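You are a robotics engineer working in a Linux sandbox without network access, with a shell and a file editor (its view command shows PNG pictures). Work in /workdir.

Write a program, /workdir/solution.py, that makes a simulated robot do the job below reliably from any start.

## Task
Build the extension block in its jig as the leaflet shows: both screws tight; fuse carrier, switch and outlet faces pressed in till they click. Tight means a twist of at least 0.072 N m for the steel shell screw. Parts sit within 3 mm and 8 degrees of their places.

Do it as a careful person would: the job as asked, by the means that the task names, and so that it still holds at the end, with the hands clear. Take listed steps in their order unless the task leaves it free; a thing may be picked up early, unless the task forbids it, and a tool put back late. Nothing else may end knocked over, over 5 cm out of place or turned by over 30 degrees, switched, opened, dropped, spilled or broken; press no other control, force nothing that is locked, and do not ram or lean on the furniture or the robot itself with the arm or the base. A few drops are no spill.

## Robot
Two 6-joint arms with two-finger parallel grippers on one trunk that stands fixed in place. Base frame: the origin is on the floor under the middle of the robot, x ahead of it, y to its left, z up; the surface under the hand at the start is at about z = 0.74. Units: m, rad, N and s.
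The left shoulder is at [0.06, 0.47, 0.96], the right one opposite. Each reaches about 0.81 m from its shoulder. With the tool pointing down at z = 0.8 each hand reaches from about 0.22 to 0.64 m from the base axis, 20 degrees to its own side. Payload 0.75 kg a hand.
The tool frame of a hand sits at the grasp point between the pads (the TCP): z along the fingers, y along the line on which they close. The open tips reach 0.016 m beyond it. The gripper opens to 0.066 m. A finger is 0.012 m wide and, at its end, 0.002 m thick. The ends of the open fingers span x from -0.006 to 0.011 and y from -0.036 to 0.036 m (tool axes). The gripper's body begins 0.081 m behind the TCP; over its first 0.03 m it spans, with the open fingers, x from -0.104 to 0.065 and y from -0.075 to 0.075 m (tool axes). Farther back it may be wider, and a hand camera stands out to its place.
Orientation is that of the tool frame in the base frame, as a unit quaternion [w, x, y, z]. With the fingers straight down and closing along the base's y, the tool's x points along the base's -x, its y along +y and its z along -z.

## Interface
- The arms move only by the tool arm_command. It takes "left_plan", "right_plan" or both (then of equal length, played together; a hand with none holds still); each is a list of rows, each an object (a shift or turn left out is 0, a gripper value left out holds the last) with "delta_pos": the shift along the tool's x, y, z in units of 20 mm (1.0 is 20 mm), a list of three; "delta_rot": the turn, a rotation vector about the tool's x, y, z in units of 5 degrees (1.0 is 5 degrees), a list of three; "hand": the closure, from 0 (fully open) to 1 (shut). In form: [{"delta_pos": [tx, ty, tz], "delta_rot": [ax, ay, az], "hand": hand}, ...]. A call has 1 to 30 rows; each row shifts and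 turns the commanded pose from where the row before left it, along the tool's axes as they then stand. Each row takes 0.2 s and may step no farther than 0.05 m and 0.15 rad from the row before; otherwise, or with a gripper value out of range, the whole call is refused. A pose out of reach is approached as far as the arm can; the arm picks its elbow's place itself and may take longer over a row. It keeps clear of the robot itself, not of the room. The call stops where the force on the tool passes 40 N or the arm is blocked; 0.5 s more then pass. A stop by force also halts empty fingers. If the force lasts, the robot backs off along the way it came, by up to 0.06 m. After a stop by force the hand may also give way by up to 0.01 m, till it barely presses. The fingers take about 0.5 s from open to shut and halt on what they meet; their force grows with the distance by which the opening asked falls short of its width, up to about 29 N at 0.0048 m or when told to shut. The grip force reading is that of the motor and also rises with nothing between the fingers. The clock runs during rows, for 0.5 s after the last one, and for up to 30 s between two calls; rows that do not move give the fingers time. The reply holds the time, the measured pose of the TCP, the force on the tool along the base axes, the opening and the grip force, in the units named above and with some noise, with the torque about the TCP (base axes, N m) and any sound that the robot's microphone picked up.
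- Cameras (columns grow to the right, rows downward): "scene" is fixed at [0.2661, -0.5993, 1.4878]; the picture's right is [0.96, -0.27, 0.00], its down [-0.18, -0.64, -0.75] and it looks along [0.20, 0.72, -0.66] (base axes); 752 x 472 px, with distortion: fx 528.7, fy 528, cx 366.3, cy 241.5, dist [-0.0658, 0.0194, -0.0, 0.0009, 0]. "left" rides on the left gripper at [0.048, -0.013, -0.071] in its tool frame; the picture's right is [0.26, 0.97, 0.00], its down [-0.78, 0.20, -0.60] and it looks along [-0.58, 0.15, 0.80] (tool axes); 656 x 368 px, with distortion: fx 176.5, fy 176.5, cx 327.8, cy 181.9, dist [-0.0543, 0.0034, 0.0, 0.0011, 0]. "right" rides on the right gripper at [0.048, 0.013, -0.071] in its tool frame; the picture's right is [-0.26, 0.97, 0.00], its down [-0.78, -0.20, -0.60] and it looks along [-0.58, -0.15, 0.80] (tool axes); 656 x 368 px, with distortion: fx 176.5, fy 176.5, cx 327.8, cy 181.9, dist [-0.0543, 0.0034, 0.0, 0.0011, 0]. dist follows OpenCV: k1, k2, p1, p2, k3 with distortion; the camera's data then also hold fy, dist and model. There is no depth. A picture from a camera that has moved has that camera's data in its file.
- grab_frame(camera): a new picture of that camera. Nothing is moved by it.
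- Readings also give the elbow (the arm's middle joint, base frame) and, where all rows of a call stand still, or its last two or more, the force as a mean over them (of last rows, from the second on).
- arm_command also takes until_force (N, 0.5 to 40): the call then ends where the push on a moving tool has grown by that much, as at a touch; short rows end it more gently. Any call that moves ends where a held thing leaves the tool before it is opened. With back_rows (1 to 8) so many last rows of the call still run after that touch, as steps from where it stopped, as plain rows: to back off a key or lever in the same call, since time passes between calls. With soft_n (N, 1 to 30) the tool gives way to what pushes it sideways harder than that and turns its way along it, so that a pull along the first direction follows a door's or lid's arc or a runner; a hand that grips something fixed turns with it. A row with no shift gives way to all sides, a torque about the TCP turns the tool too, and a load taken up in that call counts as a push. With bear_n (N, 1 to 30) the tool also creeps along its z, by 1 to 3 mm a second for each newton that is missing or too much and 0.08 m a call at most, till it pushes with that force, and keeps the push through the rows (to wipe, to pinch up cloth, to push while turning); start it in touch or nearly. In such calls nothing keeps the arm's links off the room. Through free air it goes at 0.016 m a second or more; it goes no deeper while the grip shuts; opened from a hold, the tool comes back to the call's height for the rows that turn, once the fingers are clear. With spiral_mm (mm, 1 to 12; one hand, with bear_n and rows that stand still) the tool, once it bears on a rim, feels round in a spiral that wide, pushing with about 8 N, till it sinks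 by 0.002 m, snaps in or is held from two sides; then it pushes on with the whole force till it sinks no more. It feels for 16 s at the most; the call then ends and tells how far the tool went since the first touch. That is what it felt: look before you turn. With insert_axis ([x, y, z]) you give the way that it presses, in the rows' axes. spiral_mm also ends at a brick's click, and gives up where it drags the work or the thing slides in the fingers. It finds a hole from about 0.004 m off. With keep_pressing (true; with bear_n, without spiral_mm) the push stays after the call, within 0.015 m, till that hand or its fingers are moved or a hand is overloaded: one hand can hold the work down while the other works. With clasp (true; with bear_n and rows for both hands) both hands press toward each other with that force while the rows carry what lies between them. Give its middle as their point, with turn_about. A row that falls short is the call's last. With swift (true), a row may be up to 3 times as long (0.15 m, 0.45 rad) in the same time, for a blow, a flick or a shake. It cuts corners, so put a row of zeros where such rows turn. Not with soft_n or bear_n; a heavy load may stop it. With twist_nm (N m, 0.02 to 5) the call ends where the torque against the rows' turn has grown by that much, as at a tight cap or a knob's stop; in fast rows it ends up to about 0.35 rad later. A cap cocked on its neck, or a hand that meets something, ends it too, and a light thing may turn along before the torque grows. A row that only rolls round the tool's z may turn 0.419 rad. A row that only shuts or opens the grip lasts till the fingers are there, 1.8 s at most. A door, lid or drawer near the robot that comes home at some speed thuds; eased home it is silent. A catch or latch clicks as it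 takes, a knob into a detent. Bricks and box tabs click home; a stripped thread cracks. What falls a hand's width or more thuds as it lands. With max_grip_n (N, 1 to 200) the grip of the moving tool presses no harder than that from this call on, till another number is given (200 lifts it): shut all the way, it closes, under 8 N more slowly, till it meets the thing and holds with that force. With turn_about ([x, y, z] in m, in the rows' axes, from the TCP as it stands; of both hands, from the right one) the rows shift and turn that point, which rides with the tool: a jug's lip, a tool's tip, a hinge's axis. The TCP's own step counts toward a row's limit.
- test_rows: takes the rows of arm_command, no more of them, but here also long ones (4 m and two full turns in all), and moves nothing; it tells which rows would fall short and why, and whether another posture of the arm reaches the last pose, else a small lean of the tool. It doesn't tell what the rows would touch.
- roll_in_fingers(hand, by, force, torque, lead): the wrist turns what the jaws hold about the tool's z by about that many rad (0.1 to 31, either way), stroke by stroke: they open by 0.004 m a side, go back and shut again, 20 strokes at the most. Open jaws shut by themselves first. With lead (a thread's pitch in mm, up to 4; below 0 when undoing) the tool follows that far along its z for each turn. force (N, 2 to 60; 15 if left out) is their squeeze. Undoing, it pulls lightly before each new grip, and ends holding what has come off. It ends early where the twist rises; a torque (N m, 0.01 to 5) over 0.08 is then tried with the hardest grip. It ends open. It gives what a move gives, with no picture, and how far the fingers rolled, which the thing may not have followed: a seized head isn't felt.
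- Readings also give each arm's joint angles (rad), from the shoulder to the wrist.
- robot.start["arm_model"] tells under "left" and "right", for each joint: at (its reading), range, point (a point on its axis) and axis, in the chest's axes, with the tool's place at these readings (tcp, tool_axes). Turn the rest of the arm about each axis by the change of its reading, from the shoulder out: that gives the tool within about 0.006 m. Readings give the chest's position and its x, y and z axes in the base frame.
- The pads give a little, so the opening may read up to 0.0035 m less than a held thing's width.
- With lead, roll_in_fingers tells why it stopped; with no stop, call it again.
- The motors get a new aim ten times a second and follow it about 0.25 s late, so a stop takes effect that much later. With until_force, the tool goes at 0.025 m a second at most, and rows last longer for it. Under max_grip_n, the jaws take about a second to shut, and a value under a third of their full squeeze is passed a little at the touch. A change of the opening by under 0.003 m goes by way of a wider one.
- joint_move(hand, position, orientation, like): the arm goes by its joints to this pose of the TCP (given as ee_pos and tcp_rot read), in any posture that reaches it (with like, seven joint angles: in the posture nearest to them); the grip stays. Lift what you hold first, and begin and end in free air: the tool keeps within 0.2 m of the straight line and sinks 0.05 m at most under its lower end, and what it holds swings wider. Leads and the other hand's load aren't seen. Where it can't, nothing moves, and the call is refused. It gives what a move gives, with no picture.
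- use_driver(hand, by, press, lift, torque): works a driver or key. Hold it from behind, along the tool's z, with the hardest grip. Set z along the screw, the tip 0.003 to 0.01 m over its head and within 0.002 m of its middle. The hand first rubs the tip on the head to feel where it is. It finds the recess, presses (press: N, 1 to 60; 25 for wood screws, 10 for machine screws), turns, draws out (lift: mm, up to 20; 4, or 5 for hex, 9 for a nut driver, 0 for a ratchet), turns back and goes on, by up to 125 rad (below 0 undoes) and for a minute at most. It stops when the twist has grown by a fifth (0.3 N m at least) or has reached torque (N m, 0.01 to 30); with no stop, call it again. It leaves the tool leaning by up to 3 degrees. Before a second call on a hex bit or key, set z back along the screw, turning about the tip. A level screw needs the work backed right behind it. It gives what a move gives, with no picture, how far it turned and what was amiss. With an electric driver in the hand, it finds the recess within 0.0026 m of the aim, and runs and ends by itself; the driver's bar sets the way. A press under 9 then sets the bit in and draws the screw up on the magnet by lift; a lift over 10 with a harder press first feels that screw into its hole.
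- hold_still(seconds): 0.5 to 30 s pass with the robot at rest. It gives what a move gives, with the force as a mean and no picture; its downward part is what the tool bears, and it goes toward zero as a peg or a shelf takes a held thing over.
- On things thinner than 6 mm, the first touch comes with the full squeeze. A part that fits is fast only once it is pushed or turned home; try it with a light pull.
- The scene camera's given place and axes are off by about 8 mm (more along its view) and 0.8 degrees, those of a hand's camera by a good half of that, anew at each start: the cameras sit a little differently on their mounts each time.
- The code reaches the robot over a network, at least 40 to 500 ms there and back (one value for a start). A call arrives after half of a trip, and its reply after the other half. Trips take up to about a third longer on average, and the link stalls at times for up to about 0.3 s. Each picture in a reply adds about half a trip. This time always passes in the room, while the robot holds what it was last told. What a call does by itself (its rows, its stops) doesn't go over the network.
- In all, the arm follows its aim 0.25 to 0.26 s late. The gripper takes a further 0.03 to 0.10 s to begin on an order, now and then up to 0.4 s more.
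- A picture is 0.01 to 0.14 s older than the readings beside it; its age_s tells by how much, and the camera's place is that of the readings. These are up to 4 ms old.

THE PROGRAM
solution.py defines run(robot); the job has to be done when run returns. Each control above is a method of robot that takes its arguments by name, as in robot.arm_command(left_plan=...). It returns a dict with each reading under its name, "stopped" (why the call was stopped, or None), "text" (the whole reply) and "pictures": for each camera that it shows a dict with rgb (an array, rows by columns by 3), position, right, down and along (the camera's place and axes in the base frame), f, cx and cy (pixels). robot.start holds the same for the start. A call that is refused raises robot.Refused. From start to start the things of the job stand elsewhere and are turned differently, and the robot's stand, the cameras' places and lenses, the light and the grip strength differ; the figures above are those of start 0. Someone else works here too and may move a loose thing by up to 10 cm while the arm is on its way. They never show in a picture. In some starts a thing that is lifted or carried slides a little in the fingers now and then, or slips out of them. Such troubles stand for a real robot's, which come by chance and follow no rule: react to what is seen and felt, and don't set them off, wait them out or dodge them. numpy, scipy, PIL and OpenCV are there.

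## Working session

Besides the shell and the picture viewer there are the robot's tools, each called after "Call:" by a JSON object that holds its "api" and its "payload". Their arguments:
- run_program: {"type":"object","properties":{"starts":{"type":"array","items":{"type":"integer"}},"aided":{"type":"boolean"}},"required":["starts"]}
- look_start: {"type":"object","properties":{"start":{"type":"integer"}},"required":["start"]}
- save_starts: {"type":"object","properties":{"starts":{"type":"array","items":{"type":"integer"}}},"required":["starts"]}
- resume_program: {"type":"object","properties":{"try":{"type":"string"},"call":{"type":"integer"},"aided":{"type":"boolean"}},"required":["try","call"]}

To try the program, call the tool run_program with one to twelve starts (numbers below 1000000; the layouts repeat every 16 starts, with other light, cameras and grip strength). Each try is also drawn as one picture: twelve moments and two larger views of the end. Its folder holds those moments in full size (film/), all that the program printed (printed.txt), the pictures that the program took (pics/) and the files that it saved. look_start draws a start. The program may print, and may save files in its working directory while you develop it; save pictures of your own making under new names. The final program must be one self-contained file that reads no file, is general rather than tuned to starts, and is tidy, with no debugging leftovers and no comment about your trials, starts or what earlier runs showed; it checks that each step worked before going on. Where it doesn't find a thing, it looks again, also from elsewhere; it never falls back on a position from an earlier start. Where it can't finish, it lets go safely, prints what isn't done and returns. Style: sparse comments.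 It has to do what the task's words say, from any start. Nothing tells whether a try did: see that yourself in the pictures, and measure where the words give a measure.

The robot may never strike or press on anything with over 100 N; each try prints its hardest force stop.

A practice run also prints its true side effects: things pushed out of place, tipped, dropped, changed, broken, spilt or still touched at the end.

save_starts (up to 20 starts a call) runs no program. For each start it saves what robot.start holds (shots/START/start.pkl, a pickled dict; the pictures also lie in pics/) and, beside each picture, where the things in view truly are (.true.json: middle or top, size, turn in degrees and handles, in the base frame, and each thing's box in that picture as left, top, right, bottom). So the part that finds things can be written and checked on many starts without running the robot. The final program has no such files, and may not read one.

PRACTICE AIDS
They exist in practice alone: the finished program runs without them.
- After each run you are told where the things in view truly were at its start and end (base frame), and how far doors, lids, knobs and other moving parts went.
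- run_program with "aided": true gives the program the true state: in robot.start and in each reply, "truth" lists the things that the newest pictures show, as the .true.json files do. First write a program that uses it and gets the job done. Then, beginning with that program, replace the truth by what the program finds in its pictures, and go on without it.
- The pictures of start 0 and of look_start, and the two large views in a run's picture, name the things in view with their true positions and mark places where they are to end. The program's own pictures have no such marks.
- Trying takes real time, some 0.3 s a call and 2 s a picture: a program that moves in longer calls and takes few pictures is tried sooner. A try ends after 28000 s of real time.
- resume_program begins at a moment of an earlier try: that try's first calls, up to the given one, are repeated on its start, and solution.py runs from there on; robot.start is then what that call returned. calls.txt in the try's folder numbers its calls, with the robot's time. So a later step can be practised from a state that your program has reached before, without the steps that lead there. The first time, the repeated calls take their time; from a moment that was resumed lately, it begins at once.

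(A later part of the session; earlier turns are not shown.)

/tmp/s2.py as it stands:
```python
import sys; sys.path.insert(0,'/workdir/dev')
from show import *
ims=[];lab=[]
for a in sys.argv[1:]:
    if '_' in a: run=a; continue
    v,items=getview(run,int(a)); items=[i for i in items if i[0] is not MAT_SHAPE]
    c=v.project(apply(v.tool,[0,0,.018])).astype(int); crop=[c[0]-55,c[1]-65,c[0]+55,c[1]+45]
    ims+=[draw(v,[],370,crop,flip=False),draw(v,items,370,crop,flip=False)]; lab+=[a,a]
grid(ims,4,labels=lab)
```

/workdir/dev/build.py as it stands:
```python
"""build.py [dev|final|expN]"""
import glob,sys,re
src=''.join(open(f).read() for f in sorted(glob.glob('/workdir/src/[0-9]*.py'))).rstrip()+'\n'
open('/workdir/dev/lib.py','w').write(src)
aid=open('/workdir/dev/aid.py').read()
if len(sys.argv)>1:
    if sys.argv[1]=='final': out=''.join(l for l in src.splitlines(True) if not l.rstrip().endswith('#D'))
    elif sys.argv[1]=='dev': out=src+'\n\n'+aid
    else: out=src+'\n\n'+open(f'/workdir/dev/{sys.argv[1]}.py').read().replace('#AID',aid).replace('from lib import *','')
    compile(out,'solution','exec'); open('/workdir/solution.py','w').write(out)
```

```bash
cd /workdir; ls -la runs/020_start*/calls.pkl; cat dev/rec.py dev/show.py dev/s2.py dev/dryall.sh; ls runs/020_start5/state; df -h /workdir | tail -1
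```

```text
-rw-r--r-- 1 agent agent 32975302 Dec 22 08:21 runs/020_start5/calls.pkl
-rw-r--r-- 1 agent agent 40170393 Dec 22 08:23 runs/020_start9/calls.pkl
"""dev: records every call of a run; replays it offline"""
import pickle,os,time,copy,glob,cv2
class Rec:
    def __init__(s,robot):
        s.r=robot; s.start=robot.start; s.Refused=robot.Refused; s.n=0; s.f=open('calls.pkl','wb'); s.put('start',{},robot.start); s.t=time.process_time()
    def put(s,name,kw,r):
        r=dict(r)
        if r.get('pictures'): r['pictures']={k:dict(p,rgb=cv2.imencode('.png',p['rgb'])[1]) for k,p in r['pictures'].items()}
        pickle.dump((name,kw,r),s.f); s.f.flush()
    def __getattr__(s,name):
        def call(**kw):
            r=getattr(s.r,name)(**kw); s.n+=1; s.put(name,kw,r); return r
        return call
    def __reduce__(s): return (str,('robot',))
def calls(run):
    f=open(f'/workdir/runs/{run}/calls.pkl','rb'); out=[]
    while True:
        try: out.append(pickle.load(f))
        except (EOFError,pickle.UnpicklingError): return out
def unpack(r):
    if r.get('pictures'): r=dict(r,pictures={k:dict(p,rgb=cv2.imdecode(p['rgb'],1)) for k,p in r['pictures'].items()})
    return r
class End(BaseException): pass
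class Replay:
    Refused=KeyError
    def __init__(s,run,stop=10**9): s.L=calls(run); s.start=unpack(s.L[0][2]); s.n=0; s.stop=stop
    def __getattr__(s,name):
        if name.startswith('__'): raise AttributeError(name)
        def call(**kw):
            s.n+=1
            if s.n>=min(len(s.L),s.stop): raise End('end')
            if s.L[s.n][0]!=name or set(kw)!=set(s.L[s.n][1]): raise End(f'diverged at {s.n}: {name} vs {s.L[s.n][0]}')
            return unpack(s.L[s.n][2])
        return call
    def __reduce__(s): return (str,('robot',))
from dbg import *
from rec import *
NAMES={'grey cord sleeve':SLEEVE,'upper block shell':UPPER,'brass contact strip':STRIP,'blue fuse carrier':FUSE,'black mains switch':SWITCH,'steel shell screw':SCREW,'pink outlet face':FACE}
LOGS={}
def getview(run,call):
    if run not in LOGS: LOGS[run]=calls(run)
    fs=sorted(glob.glob(f'/workdir/runs/{run}/dbg/{call:04d}_*.pkl')); d,items=pickle.load(open(fs[0],'rb'))
    for f in fs[1:]: items+=pickle.load(open(f,'rb'))[1]
    v=View.__new__(View); v.__dict__.update(d); r=unpack(LOGS[run][call][2]); v.rgb=r['pictures'][d['side']]['rgb']; v.range=(cv2.imdecode(d["mask"],0)==0)*np.int16(9999); v.truth=r.get('truth'); v.tag=fs[0].split('_')[-1][:-4]
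    return v,[({'lower':LOWER,'closed':CLOSED,'mat':MAT_SHAPE}.get(n) or NAMES[n].shape,T) for n,T in items if n]
if __name__=='__main__':
    ims=[];lab=[]; plain='-p' in sys.argv; full='-f' in sys.argv; args=[a for a in sys.argv[1:] if a[0]!='-']
    for a in args:
        if '_' in a: run=a; continue
        v,items=getview(run,int(a)); ims.append(draw(v,[] if plain else items,size=740 if full else 490,crop=[0,0,656,368] if full else [230,20,430,230] if v.side=='left' else [226,20,426,230],flip=False)); lab.append(f'{a} {v.tag}')
    grid(ims,2 if full else 3,labels=lab)
"s2.py RUN call... : crops around the held screw, plain and with the fit"
from show import *
ims=[];lab=[]
for a in sys.argv[1:]:
    if '_' in a: run=a; continue
    v,items=getview(run,int(a)); s,T=items[0]; u=v.project(apply(T,np.array([[0,0,.006]])))[0].round().astype(int); r=26
    crop=[u[0]-r,u[1]-r,u[0]+r,u[1]+r]
    ims+=[draw(v,[],250,crop,flip=False),draw(v,items[:1]+[(CLOSED,v.jig)],250,crop,flip=False)]; lab+=[run[9:]+':'+a,'']
grid(ims,6,labels=lab)
cd /workdir/dev; echo "$@" | tr ' ' '\n' | xargs -P2 -I{} sh -c 'timeout 280 python3 dry.py {} 2>&1 | tail -3 | tr "\n" " "; echo "L{} shifts $(grep -c "set down" /tmp/dry{}/log.txt) $(grep TROUBLE /tmp/dry{}/log.txt | cut -d] -f2 | sort | uniq -c | tr -s " \n" " ") costs $(grep -E "\] pick" /tmp/dry{}/log.txt | sed -E "s/.*pick (.*) (left|right) cost ([0-9.]+).*/\1:\3/" | awk -F: "\$2>3" | tr "\n" " ")"'
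202.pkl
217.pkl
236.pkl
252.pkl
272.pkl
290.pkl
307.pkl
34.pkl
355.pkl
370.pkl
386.pkl
406.pkl
424.pkl
440.pkl
453.pkl
471.pkl
484.pkl
534.pkl
685.pkl
844.pkl
863.pkl
878.pkl
895.pkl
912.pkl
957.pkl
974.pkl
/dev/vda        252G  3.7G   78G   5% /
```

```bash
cd /workdir; cat dev/dry.py; grep -n -v "look \|>>" runs/020_start5/log.txt | awk -F'[][ ]' '$2>=395 && $2<=560' | cut -c1-170 | head -150
```

```text
import os; os.environ['OMP_NUM_THREADS']='1'
import sys; sys.path.insert(0,'/workdir'); sys.path.insert(0,'/workdir/dev')
import traceback, solution, pickle, json, numpy as np
from solution import *
from scipy.spatial.transform import Rotation as Ro
NM={'grey cord sleeve':SLEEVE,'upper block shell':UPPER,'brass contact strip':STRIP,'blue fuse carrier':FUSE,'black mains switch':SWITCH,'steel shell screw':SCREW,'pink outlet face':FACE}
def truth(n):
    import glob
    from rec import calls
    T=[t for c in('scene','left','right') for t in json.load(open(f'/workdir/shots/{n}/pics/000_{c}.true.json'))['things']]
    f=f'/workdir/dev/data/truth{n}.json'
    if os.path.exists(f): T=json.load(open(f))
    return list({(t['name'],tuple(t['centre'])):t for t in T}.values())
def frame_local(name):
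    f=sys._getframe(1)
    while f and name not in f.f_locals: f=f.f_back
    return f and f.f_locals[name]
class Fake:
    Refused=KeyError
    def __init__(s,n):
        s.start=pickle.load(open(f'/workdir/shots/{n}/start.pkl','rb')); s.t=0; s.n=0; s.p=0; s.start['truth']=truth(n)
        s.T={h:quaternion_pose(s.start[h+'_ee_pos'],s.start[h+'_tcp_rot']) for h in SHOULDER}; s.w={h:.066 for h in SHOULDER}
        s.M={h:inv(s.T[h])@camera_pose(s.start['pictures'][h]) for h in SHOULDER}; s.S=None
    def reply(s,text='',raw=None):
        r=dict(s.start,pictures={},stopped=None,time=s.t,text='chest axes'+text); s.n+=1
        for h,T in s.T.items():
            if s.S and h!=raw: a=s.S.arms[h]; T=forward(h,inverse(h,T)-a.friction(a.goal)-a.lag)
            r[h+'_ee_pos']=T[:3,3].tolist(); r[h+'_tcp_rot']=np.roll(Ro.from_matrix(T[:3,:3]).as_quat(),1).tolist(); r[h+'_gripper_width']=s.w[h]
        return r
    def arm_command(s,**k):
        for h in SHOULDER:
            for r in k.get(h+'_plan',[]):
                assert norm(r['delta_pos'])*.02<=.05 and norm(r['delta_rot'])*5*DEG<=.15
                s.T[h]=s.T[h]@pose(rot(np.array(r['delta_rot'])*5*DEG),np.array(r['delta_pos'])*.02); s.t+=.2
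                if 'hand' in r: s.w[h]=.066*(1-r['hand'])
                if r.get('hand')==1 and sys._getframe(1).f_code.co_name: s.w[h]=getattr(frame_local('plan'),'width',0)-.001
        s.t+=.5; r=s.reply('\nheard: snap' if frame_local('force') is not None and any(f.name=='press' for f in traceback.extract_stack()) else '')
        if 'twist_nm' in k and frame_local('stroke')>3: r['stopped']='twist'
        return r
    def grab_frame(s,camera):
        r=s.reply(); s.p+=1; p=dict(s.start['pictures'][camera])
        if camera!='scene': C=quaternion_pose(r[camera+'_ee_pos'],r[camera+'_tcp_rot'])@s.M[camera]; p.update(position=C[:3,3].tolist(),right=C[:3,0].tolist(),down=C[:3,1].tolist(),along=C[:3,2].tolist())
        r['pictures']={camera:p}; return r
    def joint_move(s,hand,position,orientation,like=None): s.T[hand]=quaternion_pose(position,orientation); return s.reply(raw=hand)
    def hold_still(s,seconds): return s.reply()
    def roll_in_fingers(s,**k): return s.reply('\nthe twist at the wrist rose')
def fake_scan(S):
    f.S=S; T=f.start['truth']; t=([t for t in T if t['name']=='extension block work board']+[dict(centre=[.505,.045],yaw=-90)])[0]
    S.jig=S.home=at(t['centre'][0]*1e3,t['centre'][1]*1e3,752,t['yaw']*DEG)@at(0,45)
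    l=[t for t in T if t['name']=='extension block leaflet'][0]; S.leaflet=inv(S.jig)@at(l['centre'][0]*1e3,l['centre'][1]*1e3,746,l['yaw']*DEG)@at(0,-96.5); S.leaflet_doubt=0
    for a in S.arms.values():
        a.view(); S.go(a,inverse(a.side,PARKED[a.side]))
        for _ in S.tour_half(a): S.views.append(a.look())
POSES=pickle.load(open('/workdir/dev/data/poses.pkl','rb'))
def fake_detect(S,kind,views,others,count,*a):
    return [Record(T=S.jig@T,worth=1.3,flat=True,score=.7,colour=.5) for n,T in POSES[int(sys.argv[1])] if n==kind.name]
def fake_identify(S,kind,views,spot,loose=False,misses=()):
    p=min([p for p in S.parts if p.kind is kind],key=lambda p:norm(p.centre-spot)); return Record(T=p.T,worth=1.3,flat=True,score=.7,colour=.5)
real_fit=solution.fit
def fake_fit(shapes,T,*a,**k): r=real_fit(shapes,T,*a,**k); r.T=T; r.score=.75; return r
def fake_feel(s,most):
    if sys._getframe(1).f_code.co_name=='straddle': s.move(shifted(s.T,-.004*Z))
    return True
if __name__=='__main__':
    Survey.scan=fake_scan; Finder.detect=fake_detect; Finder.identify=fake_identify; solution.fit=fake_fit; solution.find_mat=lambda v:Record(T=f.S.jig,score=.7); solution.agreement=lambda *a:(.7,.5); Arm.holds=lambda *a:True; Arm.feel_down=fake_feel; Turning.head_is_down=lambda s:True
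    solution.edge_match=lambda shape,T,views,shifts,*a:-norm(shifts)
    if hasattr(solution,'Lab') and hasattr(solution.Lab,'tz'): solution.Lab.tz=lambda s,arm:(0,0)
    if hasattr(solution,'dry_patch'): solution.dry_patch()
    os.makedirs(f"/tmp/dry{sys.argv[1]}",exist_ok=True); os.chdir(f"/tmp/dry{sys.argv[1]}"); solution.Rec=lambda r:r; solution.picture=lambda *a:0; solution.checkpoint=lambda S,t:note("CHECKPOINT",t); f=Fake(int(sys.argv[1]))
    if hasattr(solution,"resumed"):
        real=solution.resumed
        def resumed(robot,cls,first,state):
            d=pickle.load(open(state,"rb")); f.T={h:v["read_pose"] for h,v in d["arms"].items()}; f.S=real(robot,cls,first,state); return f.S
        solution.resumed=resumed
    solution.run(f); print(sys.argv[1],'cpu',round(time.process_time()),'time',round(f.t),'calls',f.n,'pics',f.p)
212:[396 790s c86]    felt [-3.6 -2.2 -2.7 -0.  -3.  -1.  -0. ]
213:[396 790s c86]    landed [-2.9, 0.3, -5.8, -0.2] true z 1 c [-4, 2, 1] t 0
215:[397 790s c86]   held cord sleeve 1.08 [-0.2 -0.3 -5.5 -0.   0.  -0.1] err [-0.  1. -1.] tilt 1/0 yaw -90/-90.0
216:[397 790s c86]   on rim [-4.7, 0.9, -0.4, -0.1] true z 1 c [-4, 2, 1] t 0
217:[398 794s c86]    peck [0.4, 0.3, -4.0, 0.0] -> [0.8, -0.6, -1.0, -0.4] miss [-0.4, -0.1, -2.2, 0.0] -912.88 true z 0 c [0, 0, 0] t 1
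218:[399 796s c86]    peck [0.4, 0.3, -4.0, 0.0] -> [0.9, 0.4, -0.6, 0.2] miss [0.0, -0.0, -2.2, 0.2] -912.87 true z 0 c [0, 1, 0] t 1
219:[400 799s c86]    peck [0.1, 0.4, -4.0, -0.0] -> [-0.5, -1.1, -4.7, -0.4] miss [-0.4, -1.1, -2.2, -0.1] -912.87 true z -4 c [-1, 1, -4] t 1
220:[400 799s c86] IN cord sleeve [-0.5, -1.1, -4.7, -0.4] true z -4 c [-1, 1, -4] t 1
221:[401 800s c86]    press 1 [0.4, -0.4, -5.0, -0.3] true z -4 c [-1, 0, -4] t 1 False
222:[402 802s c86]    press 3 [0.7, -0.2, -5.1, -0.5] true z -4 c [0, 0, -4] t 1 False
223:[405 807s c86] SEATED cord sleeve true [106.   0.  13.] yaw 0 tilt 0 z [3, 23] False
225:[406 807s c87] DONE cord sleeve true [106.   0.  13.] yaw 0 tilt 0 z [3, 23] 1.16 0.54 0.72 [ 0.3 -0.1  0.4  0.5 -0.7 -2.1]
226:[406 807s c87] CHECKPOINT cord sleeve
227:[406 807s c87] plan upper shell 0.36
228:[406 807s c87] pick upper shell left cost 0.36 0.36 tilt 0.15 q [-1.049  0.745  1.412  0.003  0.984  0.508]
230:[411 822s c87]   refit upper shell 1.38 0.77 0.7 [11.4  1.5 -0.6 -8.   5.1  6.1] err [ 0.  1. -0.] tilt 0/0 yaw -90/-89.0
232:[415 826s c88]   refit upper shell 1.44 0.78 0.77 [-0.  -0.  -0.3 -2.9  0.9 -0.8] err [ 0.  1. -1.] tilt 1/0 yaw -90/-89.0
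233:[418 831s c88]   at [ 0.1  0.6 -0.1 -1.2  0.8 -2.1]
234:[419 832s c88]   width 54.8 [ 0.1  0.6 -0.4 -1.2  0.9 -2.1]
236:[424 840s c89]   held upper shell 0.93 [-0.6 -0.4  0.3  0.1  0.1 -0. ] err [0. 2. 0.] tilt 1/1 yaw -90/-89.0
237:[424 840s c89] CHECKPOINT carried
238:[425 843s c89]    peck [1.6, 2.0, 11.0, 0.0] -> [1.4, 1.7, 8.1, -0.1] miss [-0.1, -0.2, 0.0, -0.1] -879.02 true z 7 c [2, 1, 9] t 1
239:[426 846s c89]    peck [1.6, 2.0, 9.0, 0.0] -> [1.3, 1.9, 7.0, 0.2] miss [-0.3, -0.4, -1.6, 0.0] -879.37 true z 5 c [2, 2, 8] t 1
240:[427 848s c89]    peck [1.6, 2.0, 7.0, 0.0] -> [-0.0, 0.9, 3.9, 0.0] miss [-1.5, -1.1, -1.6, 0.0] -879.03 true z 2 c [0, 1, 5] t 1
241:[431 852s c89]    felt [-0.5 -2.2 -0.1 -0.2]
242:[432 854s c89]    landed [1.5, 2.0, 0.2, -0.0] true z 1 c [2, 1, 1] t 1
244:[433 854s c89]   held upper shell 0.96 [-0.  -0.  -0.1  0.2 -0.5 -0. ] err [ 3.  1. -1.] tilt 1/1 yaw -90/-90.0
245:[433 854s c89]   on rim [2.0, 3.1, 0.0, -0.0] true z 1 c [2, 1, 1] t 1
246:[434 857s c89]    peck [0.4, 0.3, -4.0, 0.0] -> [-0.4, 1.0, -5.6, 0.1] miss [-2.0, -0.6, -1.6, 0.1] -873.7 true z -5 c [-1, 0, -4] t 1
247:[434 857s c89] IN upper shell [-0.4, 1.0, -5.6, 0.1] true z -5 c [-1, 0, -4] t 1
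248:[435 858s c89]    press 2 [0.2, 1.3, -6.0, 0.1] true z -5 c [0, 0, -5] t 1 False
249:[436 860s c89]    press 4 [0.2, 1.4, -6.3, 0.1] true z -5 c [0, 0, -5] t 0 False
250:[439 865s c89] SEATED upper shell true [ 0.  0. 23.] yaw 0 tilt 0 z [16, 30] False
252:[440 865s c89] DONE upper shell true [ 0.  0. 23.] yaw 0 tilt 0 z [16, 30] 1.12 0.76 0.34 [ 0.   0.1 -0.1 -2.5 -4.  -0.7]
253:[440 865s c89] CHECKPOINT upper shell
254:[440 865s c89] plan screw 0.0
255:[440 865s c89] pick screw left cost 0.0 0.0 tilt 0.0 q [-0.604  0.378  2.094  0.     0.67   1.477]
257:[444 871s c89]   refit screw 1.08 0.46 0.63 [ 1.1 -0.7 -0.   0.2  0.3 -2.6] err [ 2. -1. -0.] tilt 0/0 yaw -90/-41.0
258:[447 876s c89]   at [-0.2  0.4 -0.   3.5  1.5  3.9]
259:[448 878s c90]   width 8.1 [-0.6  0.2 -0.2  2.5  3.2  6.6]
261:[453 885s c90] CHECKPOINT carried
262:[454 888s c90]    peck [0.0, 3.5, 11.0, 0.0] -> [-1.1, 3.8, 7.7, -0.1] miss [-0.8, 0.2, 0.0, -0.1] -745.96 true z 7 c [0, 3, 8] t 3
263:[455 890s c90]    peck [0.0, 3.5, 9.0, 0.0] -> [0.3, 2.8, 5.9, 0.1] miss [-0.6, -0.3, -2.5, 0.0] -745.67 true z 6 c [1, 2, 6] t 3
264:[456 893s c90]    peck [0.0, 3.5, 7.0, 0.0] -> [0.1, 2.9, 5.6, -0.2] miss [-0.6, -0.7, -2.5, -0.1] -745.84 true z 6 c [0, 2, 6] t 3
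265:[461 898s c90]    felt [-1.9 -1.9 -2.1 -0.1 -0. ]
266:[461 898s c90]    landed [0.5, 3.9, -0.3, -0.4] true z 0 c [1, 3, 0] t 2
268:[462 898s c90]   held screw 0.51 [-1.3  0.1  0.2  0.   0.1  0. ] err [ 1.  0. -0.] tilt 1/2 yaw -90/-41.0
269:[462 898s c90]   on rim [1.8, 3.3, -0.5, -0.3] true z 0 c [1, 3, 0] t 2
270:[463 901s c90]    peck [0.3, 0.4, -4.0, -0.0] -> [0.1, 0.2, -4.0, 0.0] miss [-0.7, -0.8, -2.5, -0.1] -746.44 true z -4 c [-1, 0, -4] t 2
271:[464 903s c90]    sink 0 [0.4, 0.1, -8.9, -0.1] true z -9 c [0, 0, -9] t 2
272:[465 904s c90]    sink 0 [0.6, 0.3, -11.5, -0.1] true z -11 c [0, 1, -11] t 0
273:[465 904s c90] IN screw [0.6, 0.3, -11.5, -0.1] true z -11 c [0, 1, -11] t 0
274:[466 906s c90]    press 1 [0.8, 0.6, -11.6, -0.1] true z -11 c [0, 1, -11] t 0 False
275:[467 907s c90]    press 3 [1.0, 0.8, -11.7, -0.1] true z -11 c [0, 1, -11] t 0 False
276:[470 912s c90] SEATED screw true [-100.    1.   29.] yaw 48 tilt 0 z [19, 39] False
278:[471 912s c90] DONE screw true [-100.    1.   29.] yaw 48 tilt 0 z [19, 39] 0.78 0.28 0.47 [ 0.   0.4 -0.4 -0.6 -0.1 -0.2]
279:[471 912s c90] CHECKPOINT screw
280:[471 912s c90] plan screw 0.41
281:[471 912s c90] pick screw left cost 0.41 0.14 tilt 15.0 q [-0.834  0.431  2.035  0.223  0.886  0.564]
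283:[475 918s c91]   refit screw 1.15 0.49 0.69 [ 1.3 -0.5  0.  -0.1 -0.1 -1.2] err [ 0. -1. -0.] tilt 0/0 yaw -90/85.0
284:[478 922s c91]   at [ 0.5 -0.1  1.1 -2.4 -5.4  1. ]
285:[479 924s c91]   width 7.7 [ 0.2  0.   0.9 -2.6 -5.6  2.4]
287:[484 935s c91] CHECKPOINT carried
288:[488 942s c91]    peck [0.0, 3.5, 11.0, 0.0] -> [0.5, 3.4, 9.1, -0.1] miss [0.4, -0.1, 0.0, -0.1] -897.85 true z 9 c [2, 1, 9] t 1
289:[489 945s c91]    peck [0.0, 3.5, 9.0, 0.0] -> [-0.3, 3.0, 6.7, 0.2] miss [0.2, -0.5, -1.9, 0.1] -898.49 true z 6 c [1, 1, 7] t 1
290:[490 947s c91]    peck [0.0, 3.5, 7.0, 0.0] -> [0.1, 3.7, 6.1, -0.2] miss [0.2, -0.3, -1.9, -0.1] -897.98 true z 6 c [1, 2, 6] t 1
291:[496 953s c91]    felt [-0.7 -2.1 -2.2 -1.1 -0.  -0.3]
292:[496 953s c91]    landed [-1.1, 3.4, -0.3, 0.1] true z 0 c [0, 1, 0] t 1
294:[497 953s c92]   held screw 0.42 [-1.7  0.  -0.2  0.  -3.1  0. ] err [-1.  0. -0.] tilt 2/1 yaw 90/-96.0
295:[497 953s c92]   on rim [1.0, 3.4, -0.3, 0.2] true z 0 c [0, 1, 0] t 1
296:[498 957s c92]    peck [-0.4, -0.3, -4.0, 0.0] -> [-0.0, -0.1, -0.3, 0.2] miss [0.5, -0.2, -1.9, 0.1] -897.55 true z 0 c [-1, -2, 0] t 3
297:[499 960s c92]    peck [-0.8, -0.3, -4.0, 0.0] -> [-1.6, -0.8, 0.1, -0.1] miss [-0.1, -0.5, -1.9, -0.0] -898.21 true z 0 c [-2, -3, 0] t 3
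298:[500 962s c92]    peck [-0.7, -0.2, -4.0, 0.1] -> [-1.4, -1.1, -0.0, 0.3] miss [-0.6, -1.2, -1.9, 0.1] -897.93 true z 0 c [-1, -3, 0] t 3
299:[501 964s c92]    peck [-0.7, -0.2, -4.0, -0.0] -> [-0.3, -0.1, -0.1, 0.0] miss [-0.3, -1.1, -1.9, 0.1] -897.86 true z 0 c [0, -1, 0] t 3
300:[502 967s c92]    peck [0.2, -0.6, -4.0, 0.0] -> [0.1, -0.7, -0.2, 0.1] miss [-0.4, -1.2, -1.9, 0.1] -898.29 true z 0 c [0, -2, 0] t 5
301:[503 970s c92]    peck [-0.9, -0.1, -4.0, 0.2] -> [-0.5, 0.3, -0.5, 0.2] miss [-0.1, -0.8, -1.9, 0.1] -897.89 true z -1 c [0, 0, 0] t 6
302:[504 972s c92]    peck [-0.9, -0.2, -4.0, -0.1] -> [-1.9, -0.9, -0.4, -0.1] miss [-0.8, -1.3, -1.9, 0.1] -896.9 true z -1 c [-1, -2, 0] t 7
303:[505 975s c92]    peck [-0.9, -0.2, -4.0, -0.2] -> [-0.5, -0.1, -0.3, -0.3] miss [-0.5, -1.3, -1.9, 0.0] -897.98 true z -1 c [0, -1, 0] t 7
304:[506 978s c92]    peck [0.4, -0.6, -4.0, -0.1] -> [0.4, 0.3, -0.3, -0.1] miss [-0.6, -0.6, -1.9, 0.0] -898.29 true z -1 c [1, 0, 0] t 8
305:[507 980s c92]    peck [0.0, -4.6, 11.0, 0.0] -> [-0.5, -6.0, 10.4, -0.0] miss [-0.4, -1.2, 0.0, -0.0] -897.92 true z 10 c [0, -6, 11] t 9
306:[508 983s c92]    peck [0.0, -4.6, 9.0, 0.0] -> [0.2, -4.7, 8.3, 0.1] miss [-0.2, -1.3, -0.6, 0.1] -897.59 true z 8 c [1, -5, 8] t 9
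307:[509 985s c92]    peck [0.0, -4.6, 7.0, 0.0] -> [2.4, -3.2, 4.2, 0.1] miss [1.4, -0.4, -0.6, 0.2] -898.51 true z 4 c [3, -4, 4] t 9
308:[514 990s c92]    felt [ 0.3 -2.6 -2.1  0.1 -0.1]
309:[514 990s c92]    landed [-0.1, -4.8, -0.2, -0.1] true z -1 c [1, -5, 0] t 9
311:[515 990s c92]   held screw 0.64 [-0.3 -0.  -0.3 -0.  -0.1 -0. ] err [ 0. -1. -0.] tilt 3/9 yaw 90/-97.0
312:[515 990s c92]   on rim [1.0, -4.8, -0.3, 0.0] true z -1 c [1, -5, 0] t 9
313:[516 994s c92]    peck [-0.8, -0.1, -4.0, 0.0] -> [-3.1, -1.1, -0.6, 0.1] miss [-0.1, -1.0, -0.6, 0.2] -897.28 true z -1 c [-3, -2, 0] t 9
314:[517 997s c92]    peck [-0.8, -0.1, -4.0, 0.0] -> [-1.5, 0.2, -0.7, -0.2] miss [-0.6, -0.8, -0.6, 0.1] -897.91 true z -1 c [-1, 0, 0] t 10
315:[518 1000s c92]    peck [-0.7, -0.2, -4.0, 0.0] -> [-1.6, -1.3, -0.4, 0.2] miss [-1.2, -1.6, -0.6, 0.3] -898.0 true z -1 c [-2, -2, 0] t 10
316:[519 1002s c92]    peck [-0.7, -0.1, -4.0, -0.1] -> [-0.7, 0.5, -0.7, -0.2] miss [-1.2, -1.2, -0.6, 0.2] -898.12 true z -1 c [0, 0, 0] t 10
317:[520 1005s c92]    peck [-0.6, -0.2, -4.0, 0.0] -> [-0.6, -0.6, -0.5, -0.0] miss [-1.3, -1.5, -0.6, 0.2] -898.5 true z -1 c [0, -1, 0] t 10
318:[521 1007s c92]    peck [-0.7, -0.1, -4.0, 0.1] -> [-1.3, -0.1, -0.7, 0.2] miss [-1.7, -1.4, -0.6, 0.2] -898.44 true z -1 c [-1, -1, 0] t 10
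319:[522 1010s c92]    peck [-0.3, -0.0, -4.0, 0.1] -> [0.1, -0.4, -0.6, 0.0] miss [-1.5, -1.7, -0.6, 0.2] -898.02 true z -1 c [0, -1, 0] t 11
320:[523 1013s c92]    peck [-0.4, -0.0, -4.0, -0.1] -> [-0.4, 0.1, -0.6, 0.0] miss [-1.5, -1.6, -0.6, 0.2] -898.27 true z -1 c [0, -1, 0] t 11
321:[524 1015s c92]    peck [0.4, -1.2, -4.0, 0.0] -> [0.4, -0.9, -0.4, -0.2] miss [-1.5, -1.4, -0.6, 0.0] -898.27 true z -1 c [0, -2, 0] t 11
322:[525 1018s c92]    peck [-2.1, 0.1, -4.0, -0.1] -> [-1.8, 0.4, -1.9, 0.1] miss [-1.3, -1.2, -0.6, 0.2] -897.89 true z -2 c [-2, 0, -1] t 11
323:[526 1019s c93]    sink 0 [-1.2, 0.9, -5.9, 0.2] true z -6 c [-1, 0, -6] t 12
324:[527 1020s c93]    sink 0 [-1.6, 0.6, -8.9, 0.0] true z -9 c [-1, 0, -8] t 12
325:[528 1022s c93]    sink 0 [-1.8, 0.6, -10.8, 0.1] true z -11 c [-1, 0, -10] t 12
326:[528 1022s c93] IN screw [-1.8, 0.6, -10.8, 0.1] true z -11 c [-1, 0, -10] t 12
327:[529 1023s c93]    press 1 [-1.8, 0.4, -11.0, 0.0] true z -11 c [-1, 0, -10] t 12 False
328:[530 1024s c93]    press 3 [-2.1, 0.1, -11.2, 0.3] true z -11 c [-1, 0, -10] t 12 False
329:[533 1029s c93] SEATED screw true [79.  0. 29.] yaw -26 tilt 0 z [19, 39] False
331:[534 1029s c93] DONE screw true [79.  0. 29.] yaw -26 tilt 0 z [19, 39] 0.88 0.44 0.39 [-0.   0.1  0.2 -0.1 -0.  -0. ]
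332:[534 1029s c93] CHECKPOINT screw
334:[547 1051s c93]    felt [-2.2 -1.9 -1.1 -0.1 -0. ]
335:[547 1051s c93] straddle [ 0.7  0.3 -1. ]
336:[548 1056s c93]    regrip [-0.3  1.8 -1.3]
337:[549 1058s c93]    regrip [ 0.3 -1.2  1.3]
338:[551 1066s c93]   turn 0.08 1.8 w 7.8 tq 0.1 33.0 [-0.  -0.6  1.8] true [-100.    0.   28.] yaw 203 tilt 0 z [18, 38]
339:[554 1076s c93]    regrip [-0.2  0.8 -1.1]
340:[555 1078s c93]    regrip [ 0.2 -0.9  0. ]
341:[557 1086s c94]   turn 0.08 1.8 w 7.7 tq 0.08 32.5 [-0.1 -0.1  0.7] true [-100.    1.   28.] yaw -3 tilt 0 z [18, 38]
342:[560 1096s c94]    regrip [-0.7  1.4 -1.2]
```

```bash
cd /workdir/runs; grep -l "stroke" 01*/log.txt; grep -E "stroke|head|TIGHT" 018_start5/log.txt | cut -c1-220 | head -60
```

```text
010_start4/log.txt
010_start5/log.txt
014_start5/log.txt
016_start5/log.txt
017_start5/log.txt
018_start5/log.txt
[198 1515s c21]   stroke 1.3 0 w 15.5 15.5 tq 0.06 [0.13, 0.07, 0.05] [-0.6  0.5  2.2] true [-89.   7.  33.] yaw 144 tilt 80 z [25, 41] []
[209 1542s c21]   stroke 1.3 0 w 15.2 15.8 tq 0.15 [0.1, 0.1, 0.07] [-3.2 -5.   0.6] true [-66.  12.   6.] yaw 175 tilt 81 z [-1, 13] []
[219 1563s c21]   stroke 1.3 8 w 0.0 0.0 tq -0.05 [-0.04, -0.03, -0.07] [-1.   0.3 -0. ] true [-65.  12.   6.] yaw 175 tilt 81 z [-1, 13] []
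[230 1583s c21]   stroke 1.3 8 w 0.0 0.0 tq -0.01 [-0.02, -0.03, 0.01] [-1.5 -0.2  0.3] true [-66.  11.   6.] yaw 176 tilt 81 z [-1, 13] []
[237 1596s c22]   stroke 1.3 8 w 0.0 0.0 tq 0.01 [-0.01, 0.01, 0.03] [-0.4 -0.5  0.4] true [-67.  11.   6.] yaw 176 tilt 81 z [-1, 13] []
[244 1610s c22]   stroke 0.4 0 w 15.8 15.8 tq 0.1 [0.06, 0.08, 0.05] [-0.2 -0.5  1.4] true [-67.  11.   6.] yaw 176 tilt 81 z [-1, 13] []
[250 1620s c22]   stroke 0.4 8 w 0.1 0.1 tq -0.03 [-0.03, -0.07, -0.06] [-1.   1.2  0.4] true [-67.  11.   6.] yaw 176 tilt 81 z [-1, 13] []
[256 1630s c22]   stroke 0.4 11 w 0.0 0.0 tq 0.03 [0.01, -0.03, 0.01] [-1.9 -0.3  0.4] true [-66.  11.   6.] yaw 176 tilt 81 z [-1, 13] []
[262 1640s c22]   stroke 0.4 14 w 0.0 0.0 tq -0.02 [-0.03, -0.03, 0.0] [-1.8  1.5  0.4] true [-67.  11.   6.] yaw 176 tilt 81 z [-1, 13] []
[269 1651s c22]   stroke 0.4 17 w 0.1 0.1 tq -0.05 [-0.04, -0.06, -0.08] [1.2 0.2 0.3] true [-66.  11.   6.] yaw 176 tilt 81 z [-1, 13] []
[275 1661s c22]   stroke 0.4 20 w 0.0 0.0 tq -0.07 [-0.03, -0.03, -0.01] [-0.3  1.3  0.6] true [-67.  12.   6.] yaw 175 tilt 81 z [-1, 13] []
[281 1670s c22]   stroke 0.4 24 w 0.0 0.0 tq -0.01 [-0.01, -0.01, -0.02] [-1.8 -0.6  0.3] true [-66.  11.   6.] yaw 175 tilt 81 z [-1, 13] []
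[287 1679s c22]   stroke 0.4 40 w 0.2 0.2 tq -0.04 [-0.06, -0.07, -0.04] [-0.4  0.6  0.3] true [-67.  11.   6.] yaw 176 tilt 81 z [-1, 13] []
[295 1693s c22]   stroke 0.4 40 w 0.0 0.0 tq -0.02 [0.0, -0.04, 0.02] [-1.6 -1.1  0.3] true [-67.  11.   6.] yaw 176 tilt 81 z [-1, 13] []
[302 1705s c22]   stroke 0.4 0 w 16.0 16.0 tq 0.16 [0.16, 0.14, 0.12] [ 0.2 -1.1  0.6] true [-67.  11.   6.] yaw 176 tilt 81 z [-1, 13] []
[312 1718s c22] head [-0.2  1.1  0.2]
[314 1720s c22] TIGHT true [-67.  11.   6.] yaw 176 tilt 81 z [-1, 13]
[333 1757s c23]   stroke 1.3 0 w 15.9 16.0 tq 0.08 [0.1, 0.11, 0.09] [ 0.3 -0.1  1.7] true [79. -0. 29.] yaw 194 tilt 0 z [19, 39] []
[340 1775s c23]   stroke 1.3 0 w 16.0 16.0 tq 0.1 [0.15, 0.11, 0.06] [0.2 0.5 1.2] true [79. -0. 29.] yaw 194 tilt 0 z [19, 39] []
[347 1794s c23]   stroke 1.3 15 w 8.1 8.1 tq 0.13 [0.11, 0.13, 0.13] [ 1.4 -1.5  2.5] true [78. -1. 31.] yaw 48 tilt 1 z [21, 41] []
[355 1813s c23]   stroke 1.3 15 w 7.9 7.9 tq 0.11 [0.1, 0.08, 0.15] [-0.1 -1.3  1.3] true [79. -1. 29.] yaw 260 tilt 0 z [19, 39] []
[363 1834s c23]   stroke 1.3 15 w 8.1 8.1 tq 0.15 [0.07, 0.11, 0.07] [-0.2 -1.1  0.8] true [79.  0. 28.] yaw 112 tilt 0 z [18, 38] []
[370 1852s c24]   stroke 1.3 15 w 8.3 8.3 tq 0.12 [0.07, 0.06, 0.08] [ 2.2 -1.3  0.8] true [79.  0. 28.] yaw -37 tilt 0 z [18, 38] []
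[381 1879s c24]   stroke 1.3 15 w 7.8 7.7 tq 0.09 [0.16, 0.13, 0.17] [ 1.  -1.6  0.1] true [79.  0. 27.] yaw 175 tilt 0 z [17, 37] []
[389 1900s c24]   stroke 1.3 15 w 8.3 8.3 tq 0.1 [0.1, 0.11, 0.12] [-0.1 -1.5  2.4] true [79.  0. 28.] yaw 27 tilt 1 z [18, 38] []
[398 1923s c24]   stroke 1.3 15 w 8.1 8.1 tq 0.13 [0.16, 0.15, 0.16] [ 1.  -1.9  0.7] true [79.  0. 27.] yaw 239 tilt 0 z [17, 37] []
[408 1946s c24]   stroke 1.3 15 w 7.9 7.9 tq 0.12 [0.13, 0.14, 0.11] [ 0.1 -0.5  0.9] true [79.  0. 27.] yaw 90 tilt 0 z [17, 37] []
[416 1967s c24]   stroke 1.3 15 w 8.2 8.2 tq 0.08 [0.08, -0.03, 0.05] [-0.7 -1.   1.2] true [79.  0. 26.] yaw -60 tilt 0 z [16, 36] []
[423 1986s c25]   stroke 1.3 15 w 8.0 8.0 tq 0.15 [0.09, 0.11, 0.12] [ 0.9 -1.2  2.5] true [79. -1. 28.] yaw 152 tilt 1 z [18, 38] []
[432 2009s c25]   stroke 1.3 15 w 7.9 7.9 tq 0.1 [0.13, 0.17, 0.15] [-0.2 -1.4  1.9] true [79.  0. 27.] yaw 4 tilt 1 z [17, 37] []
[443 2036s c25]   stroke 1.3 15 w 8.3 8.3 tq 0.1 [0.09, 0.06, 0.06] [-0.5 -1.2  1.9] true [79. -1. 26.] yaw 215 tilt 0 z [16, 36] []
[453 2061s c25]   stroke 1.3 15 w 8.3 8.2 tq 0.11 [0.13, 0.14, 0.06] [-0.9 -0.9  0.7] true [79. -1. 25.] yaw 68 tilt 0 z [15, 35] []
[461 2080s c25]   stroke 1.3 15 w 7.8 7.7 tq 0.12 [0.05, 0.02, 0.0] [ 0.9 -1.5  1.1] true [79.  0. 25.] yaw -79 tilt 0 z [15, 35] []
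[468 2099s c26]   stroke 1.3 15 w 8.2 8.3 tq 0.14 [0.13, 0.11, 0.13] [ 0.3 -0.8  3.2] true [78. -1. 27.] yaw 197 tilt 1 z [17, 37] []
[475 2118s c26]   stroke 1.3 15 w 8.3 8.3 tq 0.16 [0.15, 0.15, 0.13] [ 0.4 -1.1  0.9] true [79.  0. 25.] yaw 195 tilt 0 z [15, 35] []
[482 2136s c26]   stroke 1.3 15 w 8.0 8.0 tq 0.12 [0.14, 0.11, 0.13] [ 0.4 -1.7  2.4] true [79.  0. 26.] yaw 188 tilt 1 z [16, 36] []
[489 2151s c26]   stroke 0.4 0 w 16.0 16.0 tq 0.08 [0.08, 0.11, 0.12] [0.7 0.1 1.4] true [79.  0. 24.] yaw 188 tilt 0 z [14, 34] []
[500 2172s c26]   stroke 0.4 15 w 7.7 7.8 tq 0.14 [0.09, 0.07, 0.06] [ 1.1 -0.3  0.7] true [79.  0. 24.] yaw 186 tilt 0 z [14, 34] []
[511 2193s c26]   stroke 0.4 15 w 7.5 7.5 tq 0.17 [0.14, 0.13, 0.17] [-0.1 -0.8  1.5] true [79.  0. 24.] yaw 186 tilt 0 z [14, 34] []
[518 2206s c26]   stroke 0.4 18 w 7.6 7.5 tq 0.17 [0.18, 0.18, 0.22] [ 0.8 -0.4  1.2] true [79.  0. 24.] yaw 182 tilt 0 z [14, 34] []
[527 2223s c26]   stroke 0.4 18 w 8.2 8.1 tq 0.2 [0.15, 0.09, 0.12] [ 0.5 -0.4  0.6] true [79.  0. 24.] yaw 181 tilt 0 z [14, 35] []
[536 2240s c27]   stroke 0.4 0 w 15.8 15.8 tq 0.07 [0.1, 0.1, 0.13] [2.4 0.1 1.4] true [79.  0. 24.] yaw 181 tilt 0 z [14, 34] []
[546 2254s c27] head [ 3.3 -1.   3.9]
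[548 2256s c27] TIGHT true [79. -1. 24.] yaw 181 tilt 0 z [14, 34]
```

```bash
cd /workdir/runs; grep -E "turn |head|TIGHT|twist" 020_start5/log.txt | cut -c1-150 | sed -n '8,36p'; sed -n '528,540p;683,688p' 020_start5/calls.txt | cut -c1-160; cat 020_start5/printed.txt | tail -5
```

```text
[574 1142s c94]   turn 0.08 1.8 w 7.8 tq 0.07 33.1 [-1.7 -1.5  0.4] true [-100.    1.   27.] yaw -56 tilt 0 z [17, 37]
[579 1160s c94]   turn 0.08 1.8 w 7.8 tq 0.04 32.8 [0.8 0.  1.3] true [-100.    1.   26.] yaw 99 tilt 0 z [16, 36]
[584 1181s c94]   turn 0.08 1.8 w 7.8 tq 0.08 33.3 [-0.6 -1.   0.5] true [-100.   -1.   26.] yaw 255 tilt 0 z [16, 36]
[589 1199s c94]   turn 0.08 1.8 w 7.8 tq 0.08 33.1 [-1.6 -0.   0.7] true [-100.    0.   26.] yaw 49 tilt 0 z [16, 36]
[595 1223s c94]   turn 0.08 1.8 w 7.8 tq 0.17 32.9 [-1.3 -0.2  0.4] true [-100.    0.   25.] yaw 202 tilt 0 z [15, 35]
[601 1243s c94]   turn 0.08 1.8 w 8.1 tq 0.08 33.2 [-0.4 -0.4  0. ] true [-100.    1.   25.] yaw -5 tilt 0 z [15, 35]
[606 1262s c95]   turn 0.08 1.8 w 7.8 tq 0.16 33.4 [-0.7 -0.1  0. ] true [-100.    0.   24.] yaw 150 tilt 0 z [14, 34]
[612 1282s c95]   turn 0.08 1.8 w 7.8 tq 0.17 33.0 [0.  0.5 0.3] true [-100.    0.   24.] yaw 20 tilt 0 z [14, 34]
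[617 1303s c95]   turn 0.08 1.8 w 7.3 tq 0.18 33.1 [1.8 1.1 1.2] true [-100.    0.   24.] yaw 18 tilt 0 z [14, 34]
[624 1320s c95]   turn 0.08 -1.74 w 7.5 tq -0.18 33.1 [ 1.2 -0.2  1.1] true [-100.   -1.   24.] yaw 19 tilt 0 z [14, 34]
[630 1340s c95]   turn 0.08 1.8 w 7.0 tq 0.2 32.7 [-0.4  0.4  1.2] true [-100.    1.   24.] yaw 17 tilt 0 z [14, 34]
[635 1363s c95]   turn 0.08 1.8 w 7.4 tq 0.19 33.0 [-0.6 -0.8  0.9] true [-100.   -1.   24.] yaw 16 tilt 0 z [14, 34]
[640 1381s c95]   turn 0.08 1.8 w 7.7 tq 0.22 32.9 [-1.5 -2.3  1. ] true [-100.   -1.   24.] yaw 16 tilt 0 z [14, 34]
[645 1400s c95]   turn 0.08 1.8 w 7.4 tq 0.21 32.7 [-1.3 -1.4  1.4] true [-100.    0.   24.] yaw 15 tilt 0 z [14, 34]
[649 1413s c95]   turn 0.04 0.3 w 7.5 tq 0.16 32.4 [-1.1 -0.4  1.1] true [-100.    0.   24.] yaw 14 tilt 0 z [14, 34]
[653 1426s c95]   turn 0.06 0.3 w 7.5 tq 0.2 33.5 [-0.9 -0.1  1.4] true [-100.    0.   24.] yaw 13 tilt 0 z [14, 34]
[657 1436s c96]   turn 0.07 0.3 w 7.3 tq 0.33 33.4 [-1.1 -0.   1. ] true [-100.    0.   24.] yaw 13 tilt 0 z [14, 34]
[661 1447s c96]   turn 0.08 0.3 w 7.2 tq 0.2 33.0 [-0.8 -0.3  0.7] true [-100.    0.   24.] yaw 13 tilt 0 z [14, 34]
[665 1460s c96]   turn 0.09 0.3 w 7.4 tq 0.2 32.6 [-1.3 -0.4  1.5] true [-100.    0.   24.] yaw 12 tilt 0 z [14, 34]
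[670 1472s c96]   turn 0.1 0.3 w 7.3 tq 0.25 32.7 [-0.5 -0.7  1. ] true [-100.    0.   24.] yaw 12 tilt 0 z [14, 34]
[676 1487s c96]   turn 0.11 0.3 w 7.4 tq 0.2 33.2 [ 0.7 -1.   0.8] true [-100.   -1.   24.] yaw 12 tilt 0 z [14, 34]
[682 1497s c96]   head 3.87 True
[685 1502s c96] TIGHT 0 true [-100.   -1.   24.] yaw 12 tilt 0 z [14, 34]
[698 1537s c97]   turn 0.08 1.8 w 7.8 tq 0.08 32.5 [ 2.7 -2.3  0.3] true [79.  0. 29.] yaw 128 tilt 1 z [19, 39]
[703 1555s c97]   turn 0.08 1.8 w 7.8 tq 0.11 33.2 [ 1.2 -0.4  0.6] true [79.  0. 28.] yaw -77 tilt 0 z [18, 38]
[708 1571s c97]   turn 0.06 -1.1 w 7.7 tq 0.14 33.0 [0.8 0.8 1.5] true [79.  0. 28.] yaw 242 tilt 0 z [18, 38]
[709 1574s c97]   turn 0.04 -0.4 w 7.7 tq 0.13 32.6 [1.6 1.  1.3] true [79.  0. 28.] yaw 203 tilt 0 z [18, 38]
[710 1576s c97]   turn 0.03 0.3 w 7.7 tq 0.1 32.8 [2.6 0.3 1. ] true [79.  0. 28.] yaw 163 tilt 0 z [18, 38]
[711 1578s c97]   turn 0.02 1.0 w 7.7 tq 0.08 32.9 [ 2.7 -0.7  1.3] true [79.  0. 28.] yaw 123 tilt 0 z [18, 38]
528 1021.8 s arm_command
529 1023.2 s arm_command
530 1024.5 s arm_command
531 1025.5 s arm_command
532 1027.3 s arm_command
533 1029.4 s arm_command
534 1029.8 s grab_frame
535 1037.2 s arm_command
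536 1039.0 s arm_command
537 1040.1 s joint_move
538 1041.2 s arm_command
539 1041.5 s grab_frame
540 1042.8 s arm_command
683 1498.1 s arm_command
684 1499.7 s arm_command
685 1501.8 s arm_command
686 1505.8 s arm_command
687 1510.6 s arm_command
688 1511.6 s joint_move
```

```bash
cd /workdir/dev; ls -la ../runs/*/calls.pkl | awk '{print $5,$9}' | tail -30; grep -h "held screw" ../runs/020_start9/log.txt | cut -c1-120; python3 build.py; python3 s2.py 020_start5 462 497 515 020_start9 $(grep -h "held screw" ../runs/020_start9/log.txt | sed -E 's/^\[([0-9]+).*/\1/')
```

```text
6263328 ../runs/007_start2/calls.pkl
6294155 ../runs/007_start3/calls.pkl
6579840 ../runs/007_start7/calls.pkl
6612591 ../runs/007_start9/calls.pkl
11464246 ../runs/008_start0/calls.pkl
7663498 ../runs/008_start1/calls.pkl
7375756 ../runs/008_start10/calls.pkl
9570043 ../runs/008_start11/calls.pkl
13811475 ../runs/008_start2/calls.pkl
11504743 ../runs/008_start3/calls.pkl
7473506 ../runs/008_start5/calls.pkl
14177538 ../runs/008_start9/calls.pkl
8255854 ../runs/009_start1/calls.pkl
7957137 ../runs/009_start10/calls.pkl
7258251 ../runs/009_start3/calls.pkl
8050377 ../runs/009_start5/calls.pkl
23283163 ../runs/010_start14/calls.pkl
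23755426 ../runs/010_start2/calls.pkl
37711763 ../runs/010_start4/calls.pkl
38488695 ../runs/010_start5/calls.pkl
24841479 ../runs/011_start12/calls.pkl
1026461 ../runs/013_start5/calls.pkl
15737729 ../runs/014_start5/calls.pkl
10264619 ../runs/015_start5/calls.pkl
27627093 ../runs/016_start5/calls.pkl
16817224 ../runs/018_start5/calls.pkl
31039464 ../runs/019_start14/calls.pkl
35418783 ../runs/019_start7/calls.pkl
32975302 ../runs/020_start5/calls.pkl
40170393 ../runs/020_start9/calls.pkl
[463 932s c137]   held screw 0.33 [ 1.4  0.  -1.2 -0.  -0.1  0. ] err [ 1. -2. -0.] tilt 1/2 yaw 120/-69.0
[547 1106s c151]   held screw 0.48 [-2.   0.3  1.1  0.   0.1 -0. ] err [ 0.  0. -0.] tilt 1/3 yaw -60/-76.0
```

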